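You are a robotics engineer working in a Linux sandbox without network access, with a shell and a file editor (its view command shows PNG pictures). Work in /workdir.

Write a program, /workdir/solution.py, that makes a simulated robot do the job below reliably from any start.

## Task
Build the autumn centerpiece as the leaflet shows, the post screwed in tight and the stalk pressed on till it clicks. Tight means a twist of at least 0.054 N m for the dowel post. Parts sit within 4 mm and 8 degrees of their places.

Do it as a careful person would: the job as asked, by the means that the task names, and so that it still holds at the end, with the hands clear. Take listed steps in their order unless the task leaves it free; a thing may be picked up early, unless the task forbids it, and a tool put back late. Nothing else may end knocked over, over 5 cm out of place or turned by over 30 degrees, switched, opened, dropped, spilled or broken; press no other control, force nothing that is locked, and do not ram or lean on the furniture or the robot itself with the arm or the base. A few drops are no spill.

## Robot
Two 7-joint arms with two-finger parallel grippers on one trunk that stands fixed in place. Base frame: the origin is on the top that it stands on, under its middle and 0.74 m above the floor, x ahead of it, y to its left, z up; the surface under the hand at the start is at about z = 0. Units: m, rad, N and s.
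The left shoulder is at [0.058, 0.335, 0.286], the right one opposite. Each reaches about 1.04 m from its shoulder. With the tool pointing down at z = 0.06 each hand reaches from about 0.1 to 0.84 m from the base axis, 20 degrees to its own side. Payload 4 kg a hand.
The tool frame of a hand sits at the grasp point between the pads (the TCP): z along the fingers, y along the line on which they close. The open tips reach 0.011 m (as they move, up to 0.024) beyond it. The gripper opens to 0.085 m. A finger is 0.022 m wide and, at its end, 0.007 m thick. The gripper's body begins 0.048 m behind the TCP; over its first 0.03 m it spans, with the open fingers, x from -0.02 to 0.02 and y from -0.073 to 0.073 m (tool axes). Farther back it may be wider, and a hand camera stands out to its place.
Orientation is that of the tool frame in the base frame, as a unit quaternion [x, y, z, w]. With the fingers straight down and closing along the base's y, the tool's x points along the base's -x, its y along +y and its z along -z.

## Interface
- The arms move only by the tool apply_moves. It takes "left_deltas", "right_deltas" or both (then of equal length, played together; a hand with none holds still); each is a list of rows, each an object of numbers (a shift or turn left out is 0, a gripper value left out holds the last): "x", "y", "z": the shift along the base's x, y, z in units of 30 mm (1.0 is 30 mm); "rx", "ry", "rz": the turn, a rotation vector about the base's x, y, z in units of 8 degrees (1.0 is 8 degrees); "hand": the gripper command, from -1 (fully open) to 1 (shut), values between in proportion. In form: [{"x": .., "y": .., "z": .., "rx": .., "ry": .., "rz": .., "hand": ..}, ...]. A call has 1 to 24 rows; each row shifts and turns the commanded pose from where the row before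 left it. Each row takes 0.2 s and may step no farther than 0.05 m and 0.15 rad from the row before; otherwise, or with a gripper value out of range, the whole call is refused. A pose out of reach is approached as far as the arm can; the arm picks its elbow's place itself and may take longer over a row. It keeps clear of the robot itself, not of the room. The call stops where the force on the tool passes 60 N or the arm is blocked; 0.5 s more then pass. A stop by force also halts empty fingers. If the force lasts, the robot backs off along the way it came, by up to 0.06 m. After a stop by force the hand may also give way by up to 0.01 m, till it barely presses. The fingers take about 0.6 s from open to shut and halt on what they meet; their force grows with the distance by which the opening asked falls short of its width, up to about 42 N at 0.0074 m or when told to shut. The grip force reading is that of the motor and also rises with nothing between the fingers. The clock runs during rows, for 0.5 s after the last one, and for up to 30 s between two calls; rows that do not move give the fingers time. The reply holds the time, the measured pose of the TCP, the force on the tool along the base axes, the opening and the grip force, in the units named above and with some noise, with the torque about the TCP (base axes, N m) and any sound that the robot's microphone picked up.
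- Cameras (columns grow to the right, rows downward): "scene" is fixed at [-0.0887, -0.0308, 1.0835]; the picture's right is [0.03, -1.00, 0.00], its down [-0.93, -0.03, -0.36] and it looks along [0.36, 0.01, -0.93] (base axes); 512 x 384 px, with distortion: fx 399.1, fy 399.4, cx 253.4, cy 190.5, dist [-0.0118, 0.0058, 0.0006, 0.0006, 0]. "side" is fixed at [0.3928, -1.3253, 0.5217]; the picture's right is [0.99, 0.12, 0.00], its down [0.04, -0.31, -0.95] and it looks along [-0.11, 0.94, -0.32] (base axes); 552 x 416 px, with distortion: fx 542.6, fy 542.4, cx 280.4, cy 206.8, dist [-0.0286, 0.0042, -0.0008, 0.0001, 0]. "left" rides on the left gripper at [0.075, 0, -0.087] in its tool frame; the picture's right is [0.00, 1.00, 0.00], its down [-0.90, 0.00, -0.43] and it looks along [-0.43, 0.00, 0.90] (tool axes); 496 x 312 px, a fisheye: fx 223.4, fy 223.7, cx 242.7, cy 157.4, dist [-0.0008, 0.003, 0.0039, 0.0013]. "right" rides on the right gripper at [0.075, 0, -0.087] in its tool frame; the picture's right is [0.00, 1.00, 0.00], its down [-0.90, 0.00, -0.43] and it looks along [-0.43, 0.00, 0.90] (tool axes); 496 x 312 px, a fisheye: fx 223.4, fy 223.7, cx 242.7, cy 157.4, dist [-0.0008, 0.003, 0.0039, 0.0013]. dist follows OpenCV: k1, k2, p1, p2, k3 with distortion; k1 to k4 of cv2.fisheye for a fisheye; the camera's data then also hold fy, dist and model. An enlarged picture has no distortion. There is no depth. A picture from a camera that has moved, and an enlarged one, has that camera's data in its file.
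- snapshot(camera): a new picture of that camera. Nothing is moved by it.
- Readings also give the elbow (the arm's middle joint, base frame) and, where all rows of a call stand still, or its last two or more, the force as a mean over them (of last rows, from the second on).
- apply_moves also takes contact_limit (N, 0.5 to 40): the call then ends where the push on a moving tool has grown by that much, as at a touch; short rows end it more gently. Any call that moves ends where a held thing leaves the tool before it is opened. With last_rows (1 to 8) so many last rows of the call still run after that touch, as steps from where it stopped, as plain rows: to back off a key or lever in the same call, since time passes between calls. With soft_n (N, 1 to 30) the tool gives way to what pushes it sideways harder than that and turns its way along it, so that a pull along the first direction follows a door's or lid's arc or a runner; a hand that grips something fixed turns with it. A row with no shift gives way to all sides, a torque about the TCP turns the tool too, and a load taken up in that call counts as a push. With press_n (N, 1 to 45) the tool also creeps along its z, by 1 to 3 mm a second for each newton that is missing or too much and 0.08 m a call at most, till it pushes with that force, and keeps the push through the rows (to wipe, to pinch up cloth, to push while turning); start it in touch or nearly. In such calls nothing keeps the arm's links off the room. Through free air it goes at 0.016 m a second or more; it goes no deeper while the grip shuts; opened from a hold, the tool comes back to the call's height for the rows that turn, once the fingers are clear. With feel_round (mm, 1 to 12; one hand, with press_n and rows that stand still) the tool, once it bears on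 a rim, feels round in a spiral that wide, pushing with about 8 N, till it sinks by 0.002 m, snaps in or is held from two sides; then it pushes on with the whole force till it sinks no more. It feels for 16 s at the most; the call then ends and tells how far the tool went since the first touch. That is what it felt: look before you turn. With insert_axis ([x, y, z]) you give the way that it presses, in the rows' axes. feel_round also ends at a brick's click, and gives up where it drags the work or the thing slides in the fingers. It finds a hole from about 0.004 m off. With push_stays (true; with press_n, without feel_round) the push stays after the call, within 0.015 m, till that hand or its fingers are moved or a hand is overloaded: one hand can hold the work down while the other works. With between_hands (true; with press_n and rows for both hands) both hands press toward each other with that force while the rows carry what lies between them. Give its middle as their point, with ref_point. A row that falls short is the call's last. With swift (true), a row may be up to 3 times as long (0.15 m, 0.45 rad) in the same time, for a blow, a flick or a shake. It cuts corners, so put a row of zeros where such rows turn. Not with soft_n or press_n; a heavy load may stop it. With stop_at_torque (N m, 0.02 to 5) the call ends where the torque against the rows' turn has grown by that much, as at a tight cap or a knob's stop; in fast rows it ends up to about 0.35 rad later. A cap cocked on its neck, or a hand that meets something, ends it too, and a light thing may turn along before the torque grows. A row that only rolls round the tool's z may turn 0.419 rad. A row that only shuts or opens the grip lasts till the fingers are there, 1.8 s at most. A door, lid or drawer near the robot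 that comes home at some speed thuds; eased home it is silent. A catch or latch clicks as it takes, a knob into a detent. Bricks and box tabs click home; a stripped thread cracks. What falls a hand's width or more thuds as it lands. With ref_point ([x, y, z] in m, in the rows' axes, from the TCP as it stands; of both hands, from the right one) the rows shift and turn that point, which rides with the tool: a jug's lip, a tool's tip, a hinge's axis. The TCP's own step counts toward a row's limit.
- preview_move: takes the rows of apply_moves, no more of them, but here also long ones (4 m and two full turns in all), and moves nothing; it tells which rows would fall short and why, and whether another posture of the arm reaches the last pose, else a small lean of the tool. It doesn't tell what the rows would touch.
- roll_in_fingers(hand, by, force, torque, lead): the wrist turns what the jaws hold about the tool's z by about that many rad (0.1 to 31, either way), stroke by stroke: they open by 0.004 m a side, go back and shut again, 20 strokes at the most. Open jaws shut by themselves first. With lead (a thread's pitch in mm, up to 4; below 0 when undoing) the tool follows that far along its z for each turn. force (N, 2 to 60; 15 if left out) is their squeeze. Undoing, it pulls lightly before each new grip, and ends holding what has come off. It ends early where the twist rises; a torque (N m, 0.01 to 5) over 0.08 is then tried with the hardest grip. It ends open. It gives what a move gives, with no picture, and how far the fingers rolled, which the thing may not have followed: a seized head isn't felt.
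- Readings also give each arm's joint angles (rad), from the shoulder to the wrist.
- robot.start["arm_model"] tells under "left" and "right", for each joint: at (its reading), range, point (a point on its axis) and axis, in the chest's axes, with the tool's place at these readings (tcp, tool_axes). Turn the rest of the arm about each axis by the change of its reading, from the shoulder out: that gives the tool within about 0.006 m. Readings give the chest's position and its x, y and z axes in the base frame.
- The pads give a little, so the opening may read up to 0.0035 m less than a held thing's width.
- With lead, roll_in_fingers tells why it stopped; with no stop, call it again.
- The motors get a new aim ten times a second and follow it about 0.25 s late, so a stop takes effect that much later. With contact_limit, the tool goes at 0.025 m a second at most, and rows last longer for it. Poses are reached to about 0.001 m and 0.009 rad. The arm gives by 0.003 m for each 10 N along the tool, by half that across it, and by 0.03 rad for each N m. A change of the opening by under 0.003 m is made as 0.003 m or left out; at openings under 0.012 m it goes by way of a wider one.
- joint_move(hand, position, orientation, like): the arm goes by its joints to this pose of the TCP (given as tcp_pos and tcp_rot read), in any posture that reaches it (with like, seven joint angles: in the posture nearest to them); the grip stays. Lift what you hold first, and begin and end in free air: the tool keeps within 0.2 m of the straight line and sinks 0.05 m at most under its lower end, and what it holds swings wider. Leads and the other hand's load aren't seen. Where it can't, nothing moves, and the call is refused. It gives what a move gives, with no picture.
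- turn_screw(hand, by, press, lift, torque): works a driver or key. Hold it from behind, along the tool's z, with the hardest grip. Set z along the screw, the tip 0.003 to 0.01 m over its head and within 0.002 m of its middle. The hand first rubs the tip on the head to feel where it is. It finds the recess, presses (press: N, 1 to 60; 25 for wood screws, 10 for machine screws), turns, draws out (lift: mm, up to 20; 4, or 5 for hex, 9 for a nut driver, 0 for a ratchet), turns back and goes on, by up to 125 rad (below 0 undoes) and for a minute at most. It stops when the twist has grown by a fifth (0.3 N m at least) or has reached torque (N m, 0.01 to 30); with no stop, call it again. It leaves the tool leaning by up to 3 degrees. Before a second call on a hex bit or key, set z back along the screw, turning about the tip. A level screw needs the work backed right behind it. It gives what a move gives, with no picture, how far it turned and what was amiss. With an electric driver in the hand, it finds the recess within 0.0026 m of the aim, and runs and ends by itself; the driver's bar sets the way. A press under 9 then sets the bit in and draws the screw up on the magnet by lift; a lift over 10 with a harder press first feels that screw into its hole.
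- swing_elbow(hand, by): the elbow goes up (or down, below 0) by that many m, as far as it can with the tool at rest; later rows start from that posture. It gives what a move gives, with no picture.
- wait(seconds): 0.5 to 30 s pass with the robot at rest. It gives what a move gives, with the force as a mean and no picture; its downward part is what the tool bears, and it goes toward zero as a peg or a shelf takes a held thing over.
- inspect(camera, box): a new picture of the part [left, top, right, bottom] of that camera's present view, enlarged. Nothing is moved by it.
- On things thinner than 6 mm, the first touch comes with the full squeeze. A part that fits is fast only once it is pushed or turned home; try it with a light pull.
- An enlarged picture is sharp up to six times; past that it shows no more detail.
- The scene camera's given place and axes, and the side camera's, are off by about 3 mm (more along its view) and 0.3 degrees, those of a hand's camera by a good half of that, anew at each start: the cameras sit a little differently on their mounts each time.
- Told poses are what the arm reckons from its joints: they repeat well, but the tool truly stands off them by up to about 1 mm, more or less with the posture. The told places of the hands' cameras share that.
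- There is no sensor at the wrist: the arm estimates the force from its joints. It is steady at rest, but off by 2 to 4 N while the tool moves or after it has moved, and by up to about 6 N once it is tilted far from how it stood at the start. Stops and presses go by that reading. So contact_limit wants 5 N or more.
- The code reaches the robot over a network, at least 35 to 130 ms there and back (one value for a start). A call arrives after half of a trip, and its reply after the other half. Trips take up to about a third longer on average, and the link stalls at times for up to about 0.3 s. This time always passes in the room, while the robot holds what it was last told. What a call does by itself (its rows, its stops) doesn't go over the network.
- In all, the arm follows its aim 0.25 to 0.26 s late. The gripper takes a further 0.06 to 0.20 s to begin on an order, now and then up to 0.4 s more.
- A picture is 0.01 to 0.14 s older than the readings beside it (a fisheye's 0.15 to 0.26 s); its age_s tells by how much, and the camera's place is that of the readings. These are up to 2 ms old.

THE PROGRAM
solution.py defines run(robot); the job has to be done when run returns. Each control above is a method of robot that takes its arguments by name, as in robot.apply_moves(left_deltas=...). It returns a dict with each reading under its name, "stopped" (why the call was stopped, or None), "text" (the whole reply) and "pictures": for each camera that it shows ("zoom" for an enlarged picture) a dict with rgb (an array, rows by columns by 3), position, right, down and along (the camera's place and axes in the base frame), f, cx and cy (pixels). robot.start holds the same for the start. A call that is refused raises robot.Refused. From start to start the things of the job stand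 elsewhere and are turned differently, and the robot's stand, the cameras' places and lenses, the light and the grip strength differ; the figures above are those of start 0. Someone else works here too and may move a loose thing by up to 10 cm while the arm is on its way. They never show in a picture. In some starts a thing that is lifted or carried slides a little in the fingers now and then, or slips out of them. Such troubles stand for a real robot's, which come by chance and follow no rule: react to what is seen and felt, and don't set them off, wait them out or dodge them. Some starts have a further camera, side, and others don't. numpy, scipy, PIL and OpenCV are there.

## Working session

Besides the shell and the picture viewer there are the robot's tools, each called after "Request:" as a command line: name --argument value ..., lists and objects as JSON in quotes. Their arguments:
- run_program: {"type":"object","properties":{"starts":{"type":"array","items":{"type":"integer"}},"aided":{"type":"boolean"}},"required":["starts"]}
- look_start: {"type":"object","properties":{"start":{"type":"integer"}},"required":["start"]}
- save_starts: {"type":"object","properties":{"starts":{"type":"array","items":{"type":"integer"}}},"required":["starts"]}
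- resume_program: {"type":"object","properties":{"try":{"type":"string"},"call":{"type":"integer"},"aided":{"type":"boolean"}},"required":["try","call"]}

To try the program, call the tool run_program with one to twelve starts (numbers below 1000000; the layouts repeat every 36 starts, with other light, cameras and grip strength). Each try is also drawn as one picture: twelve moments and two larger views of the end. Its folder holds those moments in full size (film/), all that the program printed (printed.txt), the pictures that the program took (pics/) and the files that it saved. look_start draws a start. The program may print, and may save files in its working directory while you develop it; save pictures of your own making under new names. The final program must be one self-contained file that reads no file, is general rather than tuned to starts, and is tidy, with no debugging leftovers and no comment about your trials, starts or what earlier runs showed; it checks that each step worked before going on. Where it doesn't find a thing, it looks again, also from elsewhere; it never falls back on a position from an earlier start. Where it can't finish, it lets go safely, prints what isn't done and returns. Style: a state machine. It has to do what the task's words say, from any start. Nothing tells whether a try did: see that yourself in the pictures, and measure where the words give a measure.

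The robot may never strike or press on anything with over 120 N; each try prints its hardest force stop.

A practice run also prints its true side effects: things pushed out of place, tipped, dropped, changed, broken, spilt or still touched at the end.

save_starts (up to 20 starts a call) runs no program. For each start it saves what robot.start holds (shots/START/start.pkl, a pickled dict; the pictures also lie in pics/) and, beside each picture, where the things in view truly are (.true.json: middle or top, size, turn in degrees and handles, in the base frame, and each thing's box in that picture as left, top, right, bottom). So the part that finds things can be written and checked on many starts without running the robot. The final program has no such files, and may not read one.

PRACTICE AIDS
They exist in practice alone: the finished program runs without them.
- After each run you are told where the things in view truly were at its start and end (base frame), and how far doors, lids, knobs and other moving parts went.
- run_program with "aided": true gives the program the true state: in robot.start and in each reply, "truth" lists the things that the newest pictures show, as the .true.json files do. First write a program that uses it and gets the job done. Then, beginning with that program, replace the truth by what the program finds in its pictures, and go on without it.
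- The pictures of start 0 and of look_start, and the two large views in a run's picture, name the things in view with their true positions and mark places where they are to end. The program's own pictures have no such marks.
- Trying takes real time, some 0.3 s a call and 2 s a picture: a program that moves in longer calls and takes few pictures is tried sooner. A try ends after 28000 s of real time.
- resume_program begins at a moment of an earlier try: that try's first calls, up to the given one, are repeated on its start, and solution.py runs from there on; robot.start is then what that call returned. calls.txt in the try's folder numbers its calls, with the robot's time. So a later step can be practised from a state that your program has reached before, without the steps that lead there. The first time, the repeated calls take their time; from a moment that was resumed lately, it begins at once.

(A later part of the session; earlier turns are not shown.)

View /workdir/m.png

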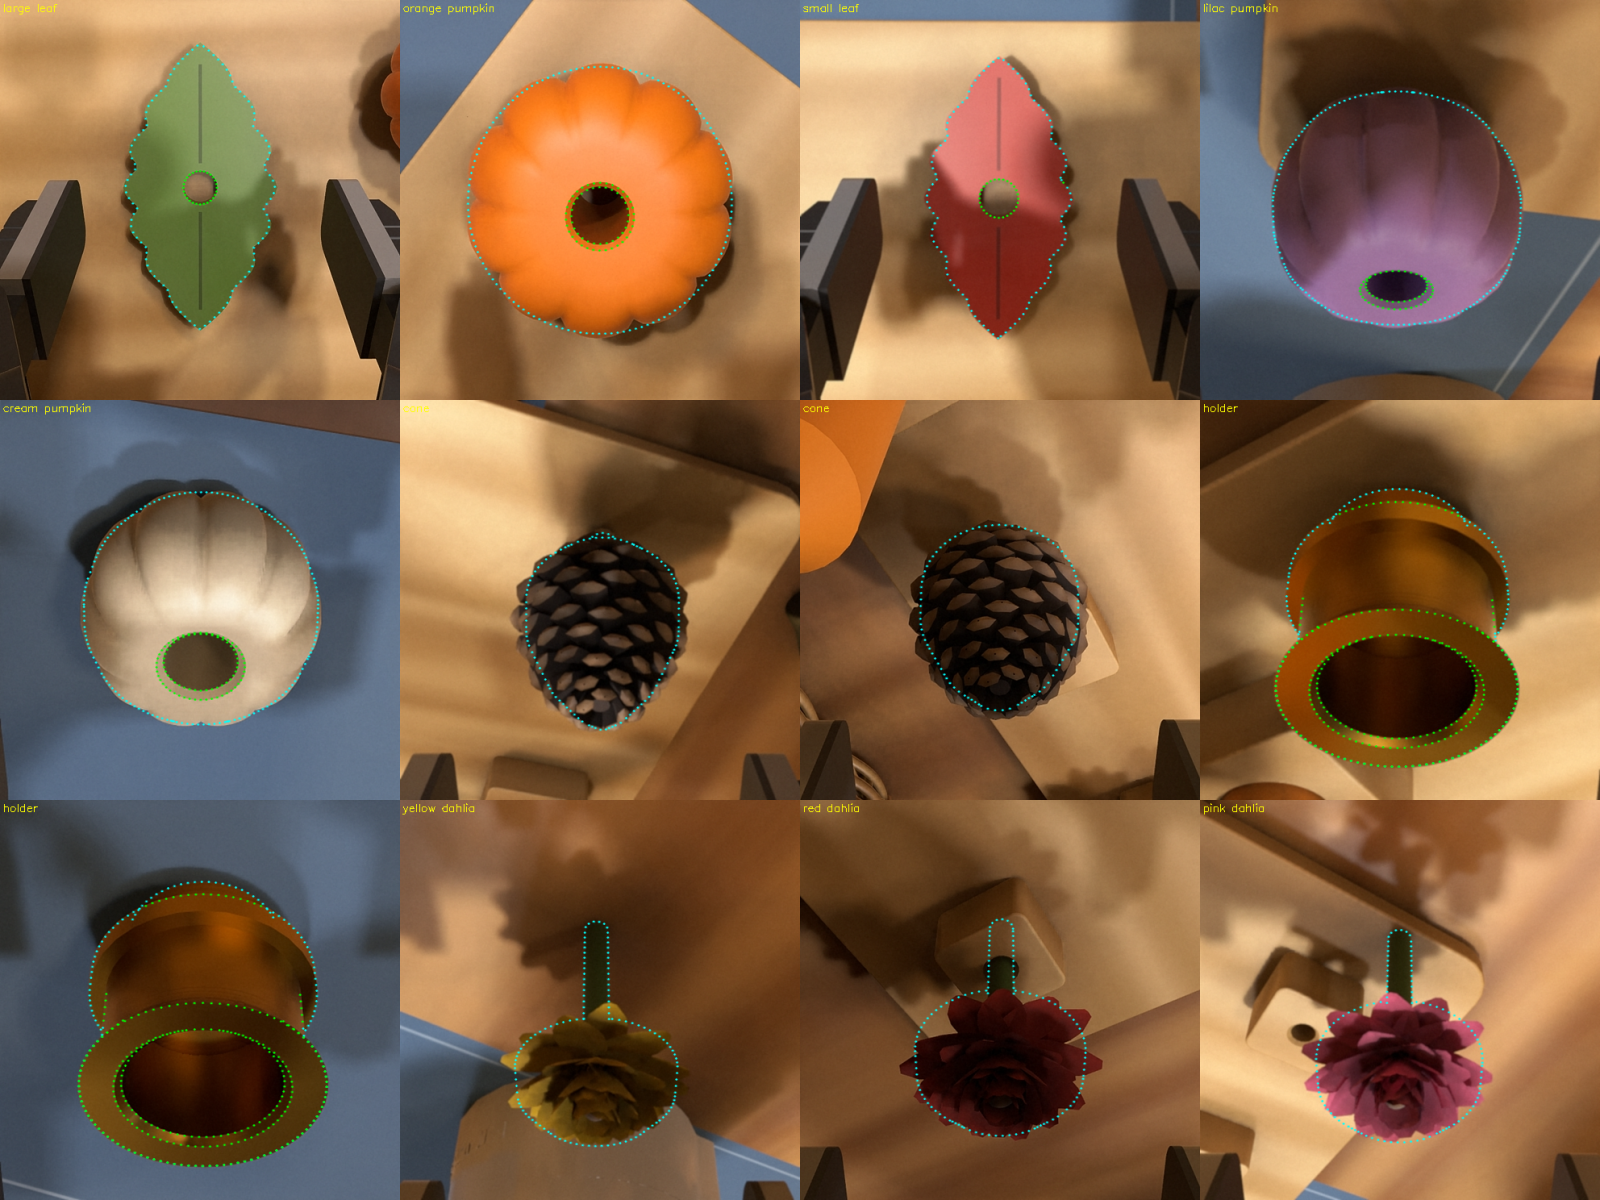

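```bash
cd /workdir && ls -la . src dev && wc -l src/*.py && cat src/a_geo.py src/b_kit.py
```

```text
.:
total 8000
drwxr-xr-x  8 agent agent    4096 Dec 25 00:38 .
drwxr-xr-x 22 root  root     4096 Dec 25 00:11 ..
drwxr-xr-x  3 agent agent    4096 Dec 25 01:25 dev
-rw-r--r--  1 agent agent 2296128 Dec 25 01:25 m.png
-rw-r--r--  1 agent agent 1932645 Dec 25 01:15 m0.png
-rw-r--r--  1 agent agent 3850214 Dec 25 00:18 m1.png
drwxr-xr-x  2 agent agent    4096 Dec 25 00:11 pics
drwxr-xr-x 31 agent agent    4096 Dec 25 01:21 runs
drwxr-xr-x 26 agent agent    4096 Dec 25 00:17 shots
-rw-r--r--  1 agent agent   41526 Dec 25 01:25 solution.py
drwxr-xr-x  2 agent agent    4096 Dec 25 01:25 src
drwxr-xr-x  3 agent agent    4096 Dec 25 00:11 start0
-rw-r--r--  1 agent agent     482 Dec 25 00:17 tt.py
-rw-r--r--  1 agent agent   27547 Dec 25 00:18 tt.txt

dev:
total 128
drwxr-xr-x 3 agent agent  4096 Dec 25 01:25 .
drwxr-xr-x 8 agent agent  4096 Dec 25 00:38 ..
drwxr-xr-x 2 agent agent  4096 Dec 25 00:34 __pycache__
-rw-r--r-- 1 agent agent   327 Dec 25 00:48 build.py
-rw-r--r-- 1 agent agent  3658 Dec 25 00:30 collect.py
-rw-r--r-- 1 agent agent  2916 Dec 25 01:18 cstat.py
-rw-r--r-- 1 agent agent  1865 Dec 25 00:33 data.py
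-rw-r--r-- 1 agent agent  1846 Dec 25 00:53 exp1.py
-rw-r--r-- 1 agent agent  4806 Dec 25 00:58 exp2.py
-rw-r--r-- 1 agent agent  1386 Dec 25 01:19 exp3.py
-rw-r--r-- 1 agent agent  1133 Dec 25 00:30 geo.py
-rw-r--r-- 1 agent agent  1128 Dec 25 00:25 gripfig.py
-rw-r--r-- 1 agent agent  3848 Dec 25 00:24 h.py
-rw-r--r-- 1 agent agent  3569 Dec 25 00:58 lab.py
-rw-r--r-- 1 agent agent   646 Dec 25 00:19 mont.py
-rw-r--r-- 1 agent agent 41526 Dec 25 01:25 sol.py
-rw-r--r-- 1 agent agent  1843 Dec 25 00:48 t1.py
-rw-r--r-- 1 agent agent   539 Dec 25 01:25 t2.py
-rw-r--r-- 1 agent agent  1268 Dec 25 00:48 truth.py
-rw-r--r-- 1 agent agent   777 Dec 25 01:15 vm.py
-rw-r--r-- 1 agent agent  1720 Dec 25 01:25 vt.py

src:
total 64
drwxr-xr-x 2 agent agent  4096 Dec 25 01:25 .
drwxr-xr-x 8 agent agent  4096 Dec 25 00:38 ..
-rw-r--r-- 1 agent agent  2453 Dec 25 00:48 a_geo.py
-rw-r--r-- 1 agent agent  5478 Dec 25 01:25 b_kit.py
-rw-r--r-- 1 agent agent   141 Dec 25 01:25 c0_colours.py
-rw-r--r-- 1 agent agent 13808 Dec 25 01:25 c_vision.py
-rw-r--r-- 1 agent agent  8073 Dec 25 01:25 d_room.py
-rw-r--r-- 1 agent agent  7426 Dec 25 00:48 e_arm.py
-rw-r--r-- 1 agent agent  4147 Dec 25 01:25 f_plan.py
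   92 src/a_geo.py
  111 src/b_kit.py
    5 src/c0_colours.py
  265 src/c_vision.py
  164 src/d_room.py
  153 src/e_arm.py
   93 src/f_plan.py
  883 total
"""Builds the autumn centerpiece of the leaflet with a two-armed robot.

Lengths are metres in the base frame; tables of dimensions are written in millimetres.
"""
from dataclasses import dataclass, field

import cv2
import numpy as np
from scipy import ndimage
from scipy.optimize import least_squares
from scipy.spatial.transform import Rotation

MM = 0.001
DEG = np.pi / 180
UP = np.array([0.0, 0.0, 1.0])


# ---------------------------------------------------------------- geometry

def unit(v):
    v = np.asarray(v, float)
    return v / np.maximum(np.linalg.norm(v, axis=-1, keepdims=True), 1e-12)


def wrap(angle):
    return (angle + np.pi) % (2 * np.pi) - np.pi


def spin(rotation_vector):
    return Rotation.from_rotvec(rotation_vector).as_matrix()


def rotvec(matrix):
    return Rotation.from_matrix(matrix).as_rotvec()


def heading(angle):
    return np.stack([np.cos(angle), np.sin(angle), np.zeros_like(angle)], -1)


def leaning(axis):
    """The smallest turn that takes the vertical to this axis."""
    side = np.cross(UP, axis)
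    if np.linalg.norm(side) < 1e-9:
        side = np.array([1.0, 0.0, 0.0])
    return spin(unit(side) * np.arccos(np.clip(axis[2], -1, 1)))


def tool_axes(yaw, tilt=0.0):
    """Fingers down. A tilt above 0 swings them toward the azimuth yaw, which lowers the camera."""
    return spin(np.multiply.outer(yaw, UP)) @ spin([0, -tilt, 0]) @ np.diag([-1.0, 1.0, -1.0])


def yaw_of(axes):
    return np.arctan2(-axes[..., 0, 1], axes[..., 1, 1])


class Pose:
    """A place and three axes (as columns)."""

    def __init__(self, p, axes=np.eye(3)):
        self.p, self.axes = np.array(p, float), np.array(axes, float)

    @property
    def axis(self):
        return self.axes[:, 2]

    def out(self, local):
        return self.p + np.asarray(local) @ self.axes.T

    def into(self, point):
        return (np.asarray(point) - self.p) @ self.axes

    def __matmul__(self, other):
        return Pose(self.out(other.p), self.axes @ other.axes)

    def inverse(self):
        return Pose(-self.p @ self.axes, self.axes.T)

    def shifted(self, by):
        return Pose(self.p + by, self.axes)

    def raised(self, by):
        return self.shifted(by * UP)

    def toward(self, other, share):
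        turn = spin(share * rotvec(other.axes @ self.axes.T))
        return Pose(self.p + share * (other.p - self.p), turn @ self.axes)


class Trouble(Exception):
    """A step did not work."""


# ---------------------------------------------------------------- the kit

@dataclass(eq=False)
class Kind:
    """A sort of thing. Its frame has the origin at its foot and z along its axis."""
    name: str
    colours: tuple
    profile: np.ndarray          # (height, radius, raggedness) from foot to top
    rims: np.ndarray             # of its holes: (x, y, z, radius)
    outline: np.ndarray = None   # (x, y) round a flat thing, counterclockwise
    width: float = 0.0           # between the pads
    grip_at: float = 0.0         # height of the grip
    grip_depth: float = 0.0      # of that point behind the fingertips
    tilts: tuple = ()            # of the hand against the axis, best first
    enters: float = 0.0          # how deep it sits in its hole

    @property
    def flat(self):
        return self.outline is not None

    @property
    def height(self):
        return self.profile[-1, 0]

    @property
    def radius(self):
        return self.profile[:, 1].max()

    @property
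    def size(self):
        """The radius of a ball round it."""
        return np.hypot(self.profile[:, 0] - self.height / 2, self.profile[:, 1]).max()

    def radius_at(self, heights):
        return np.interp(heights, self.profile[:, 0], self.profile[:, 1], left=0, right=0)


def make_kind(name, colours, profile, rims=(), outline=None, grip=(0, 0, 0), tilts=(), enters=0):
    profile = np.array([(*row, 0.2)[:3] for row in profile]) * MM
    return Kind(name, tuple(colours.split()), profile, np.reshape(rims, (-1, 4)) * MM,
                None if outline is None else np.array(outline) * MM, *np.array(grip) * MM,
                tuple(tilt * DEG for tilt in tilts), enters * MM)


def pumpkin(colour, radius, height, tilts):
    shape = [(0, 0.42), (0.02, 0.58), (0.08, 0.74), (0.18, 0.88), (0.33, 0.97), (0.5, 1.0)]
    shape += [(1 - z, r) for z, r in shape[-2::-1]]
    return make_kind(f'{colour} pumpkin', colour, [(z * height, r * radius * 0.98, 0.022 * radius) for z, r in shape],
                     [(0, 0, z, r) for z, r in ((0, 6.5), (1, 5.5), (height - 1, 5.5), (height, 6.5))],
                     grip=(2 * radius, height / 2, 8), tilts=tilts)


def leaf(name, colour, length, width):
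    share = np.linspace(0, 1, 57)[:-1]
    edge = np.c_[length * (0.5 - share),
                 width / 2 * np.sin(np.pi * share) ** 0.8 * (0.86 + 0.14 * abs(np.sin(7 * np.pi * share)))]
    return make_kind(name, colour, [(0, length / 2), (5, length / 2)], [(0, 0, 0, 5.35), (0, 0, 5, 5.35)],
                     np.vstack([edge, -edge]), (width, 2.5, 4), (-24, -22, 34, 38, 44))


def dahlia(colour):
    profile = [(0, 2.4), (0.6, 3), (38, 3), (42, 5, 1), (44.5, 15, 2), (47, 18, 2), (54, 17, 1.5), (59, 12, 1.2),
               (62, 5, 1.2)]
    return make_kind(f'{colour} dahlia', f'{colour} stem', profile, grip=(41, 50, 8), tilts=ANY_TILT, enters=16)


def board(name, colour, length, width, height, corner, rims=()):
    angles = np.linspace(0, np.pi / 2, 6)
    quarter = np.c_[length / 2 - corner + corner * np.cos(angles), width / 2 - corner + corner * np.sin(angles)]
    half = np.vstack([quarter, quarter[::-1] * [-1, 1]])
    return make_kind(name, colour, [(0, length / 2, 0.5), (height, length / 2, 0.5)], rims, np.vstack([half, -half]),
                     (width, 0, 0))


ANY_TILT = (20, 30, 10, 40, 0, 46, -15, -30, -40, -46)
POST = make_kind('post', 'pale', [(0, 2.4), (0.6, 3), (10, 3), (10.01, 5), (137, 5), (138, 4)], [(0, 0, 138, 4)],
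                 grip=(10, 124, 14), tilts=(0,), enters=10)
LARGE_LEAF, SMALL_LEAF = leaf('large leaf', 'green', 92, 48), leaf('small leaf', 'coral', 78, 40)
ORANGE = pumpkin('orange', 29, 42, (-24, 32, 38, -20, 44))
LILAC = pumpkin('lilac', 24, 35, (20, 30, 10, 40, 0, -10, -20, -30, 46, -40))
CREAM = pumpkin('cream', 19, 28, ANY_TILT)
STALK = make_kind('stalk', 'olive', [(0, 10.3), (21, 7), (30.5, 7.5)], grip=(17, 14, 8), tilts=ANY_TILT, enters=11)
CONE = make_kind('cone', 'scales', [(0, 3.4), (0.6, 4), (17, 4), (17.01, 8, 1), (21, 16, 1), (28, 20, 1), (40, 19, 1),
                                    (55, 13, 1), (65, 6, 1), (69, 2, 1)],
                 grip=(42.5, 32, 8), tilts=(30, 20, 40, 10, 0, 46, -15, -30, -40), enters=17)
HOLDER = make_kind('holder', 'brass', [(0, 11.4), (0.6, 12), (10, 12), (10.01, 17), (14, 17), (14.01, 14.5),
                                       (28, 14.5), (32, 17)], [(0, 0, 32, 17), (0, 0, 32, 12.3), (0, 0, 31, 11.3)],
                   grip=(34, 24, 8), tilts=ANY_TILT, enters=10)
RED, YELLOW, PINK = dahlia('red'), dahlia('yellow'), dahlia('pink')
CANDLE = make_kind('candle', 'orange', [(0, 9.8), (0.7, 10.5), (95, 10.5), (102, 4), (102.01, 0.7), (108, 0.7)],
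                   grip=(21, 78, 10), tilts=ANY_TILT, enters=18)

# The plank's y points to its back. Each hole: x, y, radius at the mouth.
HOLES = {'post': (0, 15, 4.25), 'cone left': (-72, 32, 5.3), 'cone right': (72, 32, 5.3),
         'holder left': (-127.5, 0, 13.3), 'holder right': (127.5, 0, 13.3),
         'dahlia left': (-60, -40, 4.3), 'dahlia middle': (0, -46.5, 4.3), 'dahlia right': (60, -40, 4.3)}
PLANK = board('plank', 'walnut', 320, 130, 31, 22,
              [(0, 15, 31, 7.5)] + [(x, y, 31 - d, r - d) for x, y, r in HOLES.values() for d in (0, 1)])
TRAY = board('tray', 'pale', 280, 220, 9, 12)


@dataclass(eq=False)
class Part:
    kind: Kind
    pose: Pose

    @property
    def middle(self):
        return self.pose.out([0, 0, self.kind.height / 2])
```

```bash
cd /workdir && cat src/c0_colours.py src/c_vision.py src/d_room.py
```

```text
def colour_shares(picture):
    import collections
    return collections.defaultdict(lambda: np.zeros(picture.rgb.shape[:2], np.float32))


# ---------------------------------------------------------------- pictures

class Picture:
    """An enlarged, undistorted picture of a hand's camera."""

    def __init__(self, data, camera, tool, opening):
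        self.camera, self.tool, self.opening = camera, tool, opening
        self.f, self.centre = data['f'], np.array([data['cx'], data['cy']])
        self.rgb = cv2.GaussianBlur(data['rgb'].astype(np.float32), (0, 0), 0.8)
        self.size = np.array(self.rgb.shape[1::-1])
        red, green, blue = np.moveaxis(np.log(self.rgb + 8), -1, 0)
        self.tones = np.dstack([2.2 * (red - green), 1.5 * (blue - green), green])
        self.shares = None

    def project(self, points):
        local = self.camera.into(points)
        return self.f * local[..., :2] / np.maximum(local[..., 2:], 0.01) + self.centre

    def rays(self, pixels):
        flat = (np.asarray(pixels) - self.centre) / self.f
        return unit(np.concatenate([flat, np.ones_like(flat[..., :1])], -1) @ self.camera.axes.T)

    def at_height(self, pixels, z):
        rays = self.rays(pixels)
        return self.camera.p + rays * (z - self.camera.p[2]) / np.minimum(rays[..., 2:], -0.02)

    def scale(self, points):
        """Pixels to the metre there."""
        return self.f / np.maximum(self.camera.into(points)[..., 2], 0.01)

    def shows(self, points, border=0):
        pixels = self.project(points)
        return ((pixels > border) & (pixels < self.size - 1 - border)).all(-1) & ~self.behind_fingers(points)

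    def behind_fingers(self, points):
        """Whether the gripper is in the line of sight to these points."""
        eye, y, z = self.tool.into(self.camera.p), self.opening / 2, fingertip(self.opening)
        way = self.tool.into(points) - eye
        way = np.where(abs(way) < 1e-9, 1e-9, way)
        boxes = [((-0.02, -0.075, -0.2), (0.02, 0.075, z - 0.062))]
        for side in (1, -1):
            boxes += [((-0.0115, side * (y + 0.0004), z - 0.04), (0.0115, side * (y + 0.013), z + 0.0005)),
                      ((-0.02, side * (y + 0.003), z - 0.065), (0.02, side * (y + 0.03), z - 0.036))]
        hidden = np.zeros(way.shape[:-1], bool)
        for corner, opposite in boxes:
            first, second = (corner - eye) / way, (opposite - eye) / way
            enter, leave = np.minimum(first, second).max(-1), np.maximum(first, second).min(-1)
            hidden |= (enter < leave) & (enter < 1) & (leave > 0)
        return hidden

    def colour(self, names):
        """For each pixel, the chance that it has one of these colours."""
        if self.shares is None:
            self.shares = colour_shares(self)
        return sum(self.shares[name] for name in names)


def sample(image, pixels):
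    pixels = np.asarray(pixels, np.float32)
    return cv2.remap(image, pixels[..., 0], pixels[..., 1], cv2.INTER_LINEAR, borderMode=cv2.BORDER_REPLICATE)


# ---------------------------------------------------------------- the edges that a thing should show

@dataclass
class Edges:
    points: np.ndarray
    along: np.ndarray       # direction of the edge
    outward: np.ndarray     # away from the thing's own colour
    slack: np.ndarray       # how far the real edge may stray
    outer: np.ndarray       # whether it borders on the background

    def only(self, keep):
        return Edges(*(values[keep] for values in vars(self).values()))


def make_edges(points, along, outward, slack, outer):
    return Edges(points, np.broadcast_to(along, points.shape), np.broadcast_to(outward, points.shape),
                 np.broadcast_to(slack, len(points)), np.broadcast_to(outer, len(points)))


def joined(pieces):
    return Edges(*(np.concatenate(values) for values in zip(*(vars(piece).values() for piece in pieces))))


def circle(centre, radius, spacing, slack, outer):
    out = heading(np.linspace(0, 2 * np.pi, max(10, int(2 * np.pi * radius / spacing)), endpoint=False))
    return make_edges(centre + radius * out, np.cross(UP, out), out, slack, outer)


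def rim_edges(kind, eye, spacing):
    """The rims of the holes in the face that is turned to the eye."""
    pieces = []
    for x, y, z, radius in kind.rims:
        face, sign = (kind.height, 1) if z > kind.height / 2 else (0.0, -1)
        if sign * (eye[2] - face) > 0.15 * np.linalg.norm(eye - [x, y, face]):
            rim = circle([x, y, z], radius, min(spacing, 0.0012), 0.0002, False)
            crossing = rim.points + (eye - rim.points) * ((face - z) / (eye[2] - z))
            pieces.append(rim.only(np.linalg.norm(crossing[:, :2] - [x, y], axis=1) < radius + abs(face - z) + 1e-6))
    return pieces


def flat_edges(kind, eye, spacing):
    corners = np.vstack([kind.outline, kind.outline[:1]])
    run = np.r_[0, np.cumsum(np.linalg.norm(np.diff(corners, axis=0), axis=1))]
    stops = np.arange(spacing / 2, run[-1], spacing)

    def walk(by):
        return np.stack([np.interp(by % run[-1], run, corners[:, i]) for i in (0, 1)] + [0 * by], -1)
    foot, along = walk(stops), unit(walk(stops + 0.001) - walk(stops - 0.001))
    outward = np.cross(along, UP)
    side_seen = ((eye - foot) * outward).sum(1) > 0
    near, far = (foot + kind.height * UP, foot) if eye[2] > kind.height / 2 else (foot, foot + kind.height * UP)
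    return [make_edges(near, along, outward, kind.profile[0, 2], ~side_seen),
            make_edges(far, along, outward, kind.profile[0, 2], True).only(side_seen)]


def turned_edges(kind, eye, spacing):
    """Where the surface of a turned part bends away from the eye, as far as the part doesn't hide it."""
    z, r, slack = kind.profile.T
    dz, dr = np.diff(np.r_[0, z, z[-1]]), np.diff(np.r_[0, r, 0])
    faces = unit(np.c_[dz, -dr])                        # their normals: away from the axis, along it
    reach, azimuth = max(np.hypot(eye[0], eye[1]), 1e-6), np.arctan2(eye[1], eye[0])
    pieces = []
    for i in range(len(z)):
        if faces[i, 0] * faces[i + 1, 1] > faces[i, 1] * faces[i + 1, 0]:
            ring = circle([0, 0, z[i]], r[i], spacing, slack[i], True)
            normals = [ring.outward * face[0] + UP * face[1] for face in faces[i:i + 2]]
            seen = [((eye - ring.points) * normal).sum(1) > 0 for normal in normals]
            sight = unit(eye - ring.points)
            normal = normals[0] + normals[1]
            ring.outward = normal - sight * (normal * sight).sum(1, keepdims=True)
            pieces.append(ring.only(seen[0] != seen[1]))
        if i and faces[i, 0] > 0.05:
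            cosine = (r[i] - faces[i, 1] / faces[i, 0] * (eye[2] - z[i])) / reach
            count = int(round(np.hypot(dz[i], dr[i]) * reach / np.linalg.norm(eye - z[i] * UP) / spacing))
            share = ((np.arange(count) + 0.5) / max(count, 1))[:, None]
            for side in (1, -1) if abs(cosine) < 1 else ():
                out = heading(np.array(azimuth + side * np.arccos(cosine)))
                step = dr[i] * out + dz[i] * UP
                pieces.append(make_edges(r[i - 1] * out + z[i - 1] * UP + share * step, unit(step),
                                         faces[i, 0] * out + faces[i, 1] * UP, max(slack[i - 1], slack[i]), True))
    edges = joined(pieces)
    steps = np.geomspace(0.0008, 2 * kind.size, 28)
    line = edges.points[:, None] + np.r_[steps, -steps][:, None] * unit(eye - edges.points)[:, None]
    inside = np.hypot(line[..., 0], line[..., 1]) < kind.radius_at(line[..., 2]) - 0.0002
    edges.outer = ~inside[:, len(steps):].any(1)
    return [edges.only(~inside[:, :len(steps)].any(1) & (edges.outer | (edges.slack < 0.0005)))]


def edges_of(kind, pose, picture):
    eye = pose.into(picture.camera.p)
    spacing = max(3 / picture.scale(pose.p), min(kind.size, 0.05) / 22)
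    edges = joined((flat_edges if kind.flat else turned_edges)(kind, eye, spacing) + rim_edges(kind, eye, spacing))
    return Edges(pose.out(edges.points), edges.along @ pose.axes.T, edges.outward @ pose.axes.T,
                 edges.slack, edges.outer)


# ---------------------------------------------------------------- fitting poses to pictures

def freedom(shift=(0, 0, 0), turn=(0, 0, 0), axes=np.eye(3)):
    """The motions that a fit may make: columns of (shift, turn) along the given axes, as large as they are likely."""
    sizes = np.r_[np.multiply(shift, MM), np.multiply(turn, DEG)]
    return (np.kron(np.eye(2), axes) * sizes)[:, sizes > 0]


def moved(pose, pivot, motion):
    turn = spin(motion[3:])
    return Pose(pivot + motion[:3] + turn @ (pose.p - pivot), turn @ pose.axes)


class Probes:
    """Short lines across the expected edges, with what the picture shows along each of them."""

    def __init__(self, picture, edges, colours, pivot, motions, doubt):
        edges = edges.only(picture.shows(edges.points, 3))
        pixels = picture.project(edges.points)

        def flow(shift):
            return (picture.project(edges.points + 1e-4 * shift) - pixels) / 1e-4
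        along = unit(flow(edges.along))
        across = along[:, ::-1] * [1, -1]
        across *= np.where((flow(edges.outward) * across).sum(1) < 0, -1, 1)[:, None]
        self.scale, self.outer, self.count = picture.scale(edges.points), edges.outer, len(pixels)
        self.slack = np.hypot(edges.slack * self.scale, 0.8)
        gains = [(flow(motion[:3] + np.cross(motion[3:], edges.points - pivot)) * across).sum(1)
                 for motion in motions.T]
        self.gains = np.stack(gains + [0.6 * edges.slack * self.scale * edges.outer], -1)   # the last: its size
        if self.count == 0:
            return
        self.half = int(min(90, (3 * np.linalg.norm(self.gains @ doubt, axis=1) + 3 * self.slack).max() + 8))
        lines = pixels[:, None] + np.arange(-self.half, self.half + 1)[:, None] * across[:, None]
        tones = sum(sample(picture.tones, lines + side * along[:, None]) for side in (-1.5, 0, 1.5)) / 3
        step = np.linalg.norm(ndimage.correlate1d(tones, [-0.5, -0.5, 0, 0.5, 0.5], axis=1, mode='nearest'), axis=2)
        crest = (step / (ndimage.maximum_filter1d(step, 7, axis=1) + 1e-6)) ** 8
        crest /= np.maximum(ndimage.uniform_filter1d(crest, 5, axis=1) * 5, 1)
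        self.edge = crest * step ** 2 / (step ** 2 + 0.1 ** 2)
        self.contrast = np.zeros_like(self.edge)
        if colours:
            total = np.cumsum(sample(picture.colour(colours), lines), 1)
            span = int(max(3, 0.0025 * np.median(self.scale)))
            padded = np.pad(total, ((0, 0), (span, span)), mode='edge')
            self.contrast = (2 * total - padded[:, :-2 * span] - padded[:, 2 * span:]) / span * edges.outer[:, None]
            self.contrast[:, :span] = self.contrast[:, -span:] = 0
            self.edge *= np.where(edges.outer[:, None], 0.75 + 0.25 * self.contrast, 1)

    def table(self, blur):
        """The reward for each line at each offset, for edges that may be off by this many pixels."""
        width = np.hypot(self.slack, blur)[:, None]
        length = self.edge.shape[1]
        spread = np.exp(-2 * (np.pi * width * np.fft.rfftfreq(length + 40)) ** 2)
        near = np.fft.irfft(np.fft.rfft(self.edge, length + 40) * spread, length + 40)[:, :length] * width * 2.5
        return np.tanh(1.3 * near) + 0.6 * np.maximum(self.contrast, -0.3)

    def rewards(self, table, trials):
        """(trial, line): the reward after each trial motion."""
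        offsets = np.clip(trials @ self.gains.T + self.half, 0, 2 * self.half - 1e-3)
        first = offsets.astype(int)
        share, first = offsets - first, first + np.arange(self.count) * table.shape[1]
        return table.take(first) * (1 - share) + table.take(first + 1) * share


@dataclass
class Fit:
    pose: Pose
    support: float      # how well the pictures show the expected edges, about 0 to 1
    lines: int


def fit(edges_for, colours, pose, pivot, motions, pictures, trials=400):
    """The pose near the given one whose edges the pictures show best, by a narrowing random search."""
    random = np.random.default_rng(0)
    count = motions.shape[1] + 1
    state, doubt = np.zeros(count), np.eye(count)
    for narrowest in (0.25, 0.06, 0.0):
        now, base = moved(pose, pivot, motions @ state[:-1]), np.r_[state[:-1], 0]
        probes = [Probes(picture, edges_for(now, picture), colours, pivot + motions[:3] @ state[:-1], motions, doubt)
                  for picture in pictures]
        probes = [probe for probe in probes if probe.count >= 8]
        if not probes:
            return Fit(pose, 0.0, 0)
        for round_number in range(5):
            tried = state + random.standard_normal((trials, count)) @ doubt.T
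            tried[0] = state
            worth = -0.5 * (tried ** 2).sum(1)
            for probe in probes:
                table = probe.table(0.35 * np.linalg.norm(probe.gains @ doubt, axis=1))
                worth += probe.rewards(table, tried - base).sum(1) * min(0.5, 70 / probe.count)
            best = tried[np.argsort(-worth)[:trials // 12]]
            if narrowest == 0 and round_number == 4:
                best = best[:8]
            state = best[:len(best) // 2].mean(0)
            scatter = (best - state).T @ (best - state) / len(best)
            doubt = np.linalg.cholesky(0.8 * scatter + 0.2 * doubt @ doubt.T * 0.5 + 1e-8 * np.eye(count))
        doubt = np.linalg.cholesky(doubt @ doubt.T + narrowest ** 2 * np.eye(count))
    support = np.concatenate([probe.rewards(probe.table(0.0), (state - base)[None])[0] for probe in probes])
    return Fit(moved(pose, pivot, motions @ state[:-1]), float(support.mean()), len(support))


def fit_part(kind, pose, motions, pictures, pivot=None, **options):
    pivot = pose.out([0, 0, kind.height / 2]) if pivot is None else pivot
    return fit(lambda now, picture: edges_of(kind, now, picture), kind.colours, pose, pivot, motions, pictures,
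               **options)


# ---------------------------------------------------------------- room for the hand

def fingertip(width):
    """How far the fingertips reach beyond the TCP at an opening."""
    return (24.3 - 57.15 * (1 - np.cos(np.arcsin((width / MM / 2 - 5) / 57.15)))) * MM


def bar(start, end, radius):
    """Balls (x, y, z, radius) along a line."""
    count = int(np.linalg.norm(np.subtract(end, start)) / max(radius, 7)) + 2
    return np.c_[np.linspace(start, end, count), np.full(count, radius)]


def hand_balls(width):
    """The gripper with its camera and wrist as balls in the tool frame."""
    y, z = width / MM / 2, fingertip(width) / MM
    knuckle = (55 + 0.18 * y, -63 - 0.56 * y)
    half = [bar((-11, y, z), (11, y, z), 0), bar((-11, y + 7, z), (11, y + 7, z), 0)]
    for x in (-11, 0, 11):
        half += [bar((x, y, z), (x, y, z - 38), 0), bar((x, y + 12.5, z - 6), (x, y + 12.5, z - 40), 0),
                 bar((x * 0.64, y + 7, z - 43), (x * 0.64, y + 25, z - 50), 7),
                 bar((x * 0.64, y + 25, z - 50), (x * 0.64, *knuckle), 7),
                 bar((x * 1.23, y + 7, z - 43), (x * 1.23, 12.7, -77), 6)]
    half += [bar((0, *knuckle), (0, 30, -90), 12)]
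    across = [(0, -60, 8, 12), (0, -78, 22, 20), (-10, -98, 14, 20), (10, -98, 14, 20),   # palm
              (-48, -88, 12, 5), (-37, -88, 12, 5), (-48, -101, 12, 5), (-48, -114, 12, 5),
              (68, -95, 18, 4), (77, -91, 18, 4), (85, -88, 18, 4), (90, -96, 18, 4),     # camera
              (94, -104, 18, 4), (72, -106, 18, 6), (60, -113, 12, 4), (49, -118, 12, 4), (40, -124, 12, 4),
              (47, -152, 36, 10), (67, -152, 36, 10)]
    half += [bar((x, 0, z), (x, reach, z), radius) for x, z, reach, radius in across]
    rim = [(32 * np.cos(a), 32 * np.sin(a), -108, 6) for a in np.linspace(0, np.pi, 13)]
    half = np.vstack(half + [rim])
    wrist = bar((0, 0, -140), (0, 0, -310), 42)
    return np.vstack([half, half[half[:, 1] > 0] * [1, -1, 1, 1], wrist]) * MM


def part_balls(part):
    """A part as balls, in the frame that its pose is given in."""
    kind = part.kind
    if kind.flat:
        reach = kind.radius - kind.width / 4
        local = [(x, y, kind.height / 2, 0.006) for x in np.linspace(-reach, reach, 5)
                 for y in (-kind.width / 2, kind.width / 2)]
    else:
        heights = np.linspace(0, kind.height, 8)
        local = [(0, 0, z, kind.radius_at(z)) for z in heights]
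    local = np.array(local)
    return np.c_[part.pose.out(local[:, :3]), local[:, 3]]


def prism(middle, top, radius=0.0, half=(0.0, 0.0), yaw=0.0):
    """An upright obstacle: a rectangle grown by a radius, solid from its top down."""
    return [middle[0], middle[1], yaw, half[0], half[1], radius, top]


def part_prisms(part):
    kind, pose = part.kind, part.pose
    lean = np.hypot(*pose.axis[:2])
    if kind.flat:
        along = pose.axes[:, 0]
        return [prism(pose.p, part.middle[2] + kind.height / 2 + lean * kind.radius, kind.width / 2,
                      (kind.radius - kind.width / 2, 0), np.arctan2(along[1], along[0]))]
    if lean < 0.1:
        z, r, _ = kind.profile.T
        z = z if pose.axis[2] > 0 else kind.height - z
        foot = part.middle[2] - kind.height / 2
        return [prism(part.middle, foot + z[r >= share * kind.radius].max() + gap, share * kind.radius)
                for share, gap in ((1.0, 0.004), (0.7, 0.002), (0.3, 0.0))]
    edges = np.linspace(0, kind.height, 5)
    prisms = []
    for low, high in zip(edges, edges[1:]):
        radius = kind.radius_at(np.linspace(low, high, 9)).max()
        middle, flat = pose.out([0, 0, (low + high) / 2]), radius * abs(pose.axis[2])
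        top = middle[2] + radius * lean + (high - low) / 2 * abs(pose.axis[2])
        prisms.append(prism(middle, top, flat, ((high - low) / 2 * lean, radius - flat),
                            np.arctan2(pose.axis[1], pose.axis[0])))
    return prisms


def placed_balls(balls, places, axes):
    """Balls of the tool frame at many poses: (pose, ball, 3) and their radii."""
    return places[:, None] + np.einsum('nij,kj->nki', axes, balls[:, :3]), balls[:, 3]


def beside(points, obstacle):
    """Level distance of points from a prism's side."""
    x, y, yaw, half_x, half_y, radius, _ = obstacle
    dx, dy = points[..., 0] - x, points[..., 1] - y
    along = abs(dx * np.cos(yaw) + dy * np.sin(yaw)) - half_x
    across = abs(dy * np.cos(yaw) - dx * np.sin(yaw)) - half_y
    inside = np.minimum(np.maximum(along, across), 0)
    return np.hypot(np.maximum(along, 0), np.maximum(across, 0)) + inside - radius


def clearances(points, radii, prisms):
    """(pose, prism): the gap between the balls of each pose and each prism."""
    gaps = np.full((len(points), len(prisms)), 0.05)
    lowest = (points[..., 2] - radii).min(0)
    for i, obstacle in enumerate(prisms):
        low = lowest < obstacle[-1] + 0.03
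        if low.any():
            side, above = beside(points[:, low], obstacle), points[:, low, 2] - obstacle[-1]
            gap = np.hypot(np.maximum(side, 0), np.maximum(above, 0)) + np.minimum(np.maximum(side, above), 0)
            gaps[:, i] = np.minimum((gap - radii[low]).min(1), 0.05)
    return gaps


def rise_needed(points, radii, prisms, margin):
    """For each pose, how far it must rise (or may sink, below 0) to clear every prism by a margin."""
    rise = np.full(len(points), -1.0)
    for obstacle in prisms:
        near = beside(points, obstacle) < radii + margin
        rise = np.maximum(rise, np.where(near, obstacle[-1] + margin + radii - points[..., 2], -1).max(1))
    return rise


# Furnishings, from the middle of the tray that they stand on: x, y, half side, top.
TRAY_BLOCKS = {'left': [(96, -2, 14, 31), (96, 70, 18, 26), (-2, 70, 13, 26), (-94, 70, 13, 26)],
               'right': [(95, -50, 18, 26), (92, 45, 13, 26), (-98, 0, 13, 26), (-98, -75, 13, 26)]}
TRAY_RISERS = {'left': (-4, -41), 'right': (-3, 59)}


@dataclass
class Room:
    """What the hands have to keep clear of."""
    trays: dict = field(default_factory=dict)     # side: pose of its middle
    plank: Pose = None
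    leaflet_y: float = None
    loose: list = field(default_factory=list)
    built: list = field(default_factory=list)

    def furniture(self):
        prisms = [prism((0, 0), 0, 5.0), prism((0, 0), 0.09, 0.055), prism((0.04, 0), 0.11, 0, (0.04, 0.033)),
                  prism((0.059, 0.335), 0.28, 0.05), prism((0.059, -0.335), 0.28, 0.05)]
        for side, tray in self.trays.items():
            yaw = np.arctan2(tray.axes[1, 0], tray.axes[0, 0])
            prisms.append(prism(tray.p, TRAY.height, 0.01, TRAY.outline.max(0) - 0.01, yaw))
            prisms += [prism(tray.out([x * MM, y * MM, 0]), top * MM, 0, (half * MM, half * MM), yaw)
                       for x, y, half, top in TRAY_BLOCKS[side]]
        if 'left' in self.trays:
            x, y, _ = self.trays['left'].p
            prisms.append(prism((x + 0.095, y + 0.27), 0.115, 0.02, (0.165, 0.105)))      # basket
            prisms.append(prism((x + 0.48, 0), 1.0, 0, (0.1, 2.0)))                        # wall
            if self.leaflet_y is not None:
                for step in np.arange(0.0, 0.18, 0.0225):
                    prisms.append(prism((x + 0.268 + step, self.leaflet_y), 0.035 + 1.42 * step, 0, (0.1, 0.215)))
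        if self.plank is not None:
            yaw = np.arctan2(self.plank.axes[1, 0], self.plank.axes[0, 0])
            prisms.append(prism(self.plank.p, PLANK.height, 0.02, PLANK.outline.max(0) - 0.02, yaw))
        return prisms

    def obstacles(self, without=None):
        prisms = self.furniture()
        for part in self.loose + self.built:
            if part is not without:
                prisms += part_prisms(part)
        return np.array(prisms)

    def under_shelf(self, points, radii):
        """For each pose, whether the hand comes near the shelf on the left wall."""
        edge = self.trays['left'].p[1] + 0.31 if 'left' in self.trays else 0.46
        return ((points[..., 1] + radii > edge) & (points[..., 2] + radii > 0.39)).any(1)
```

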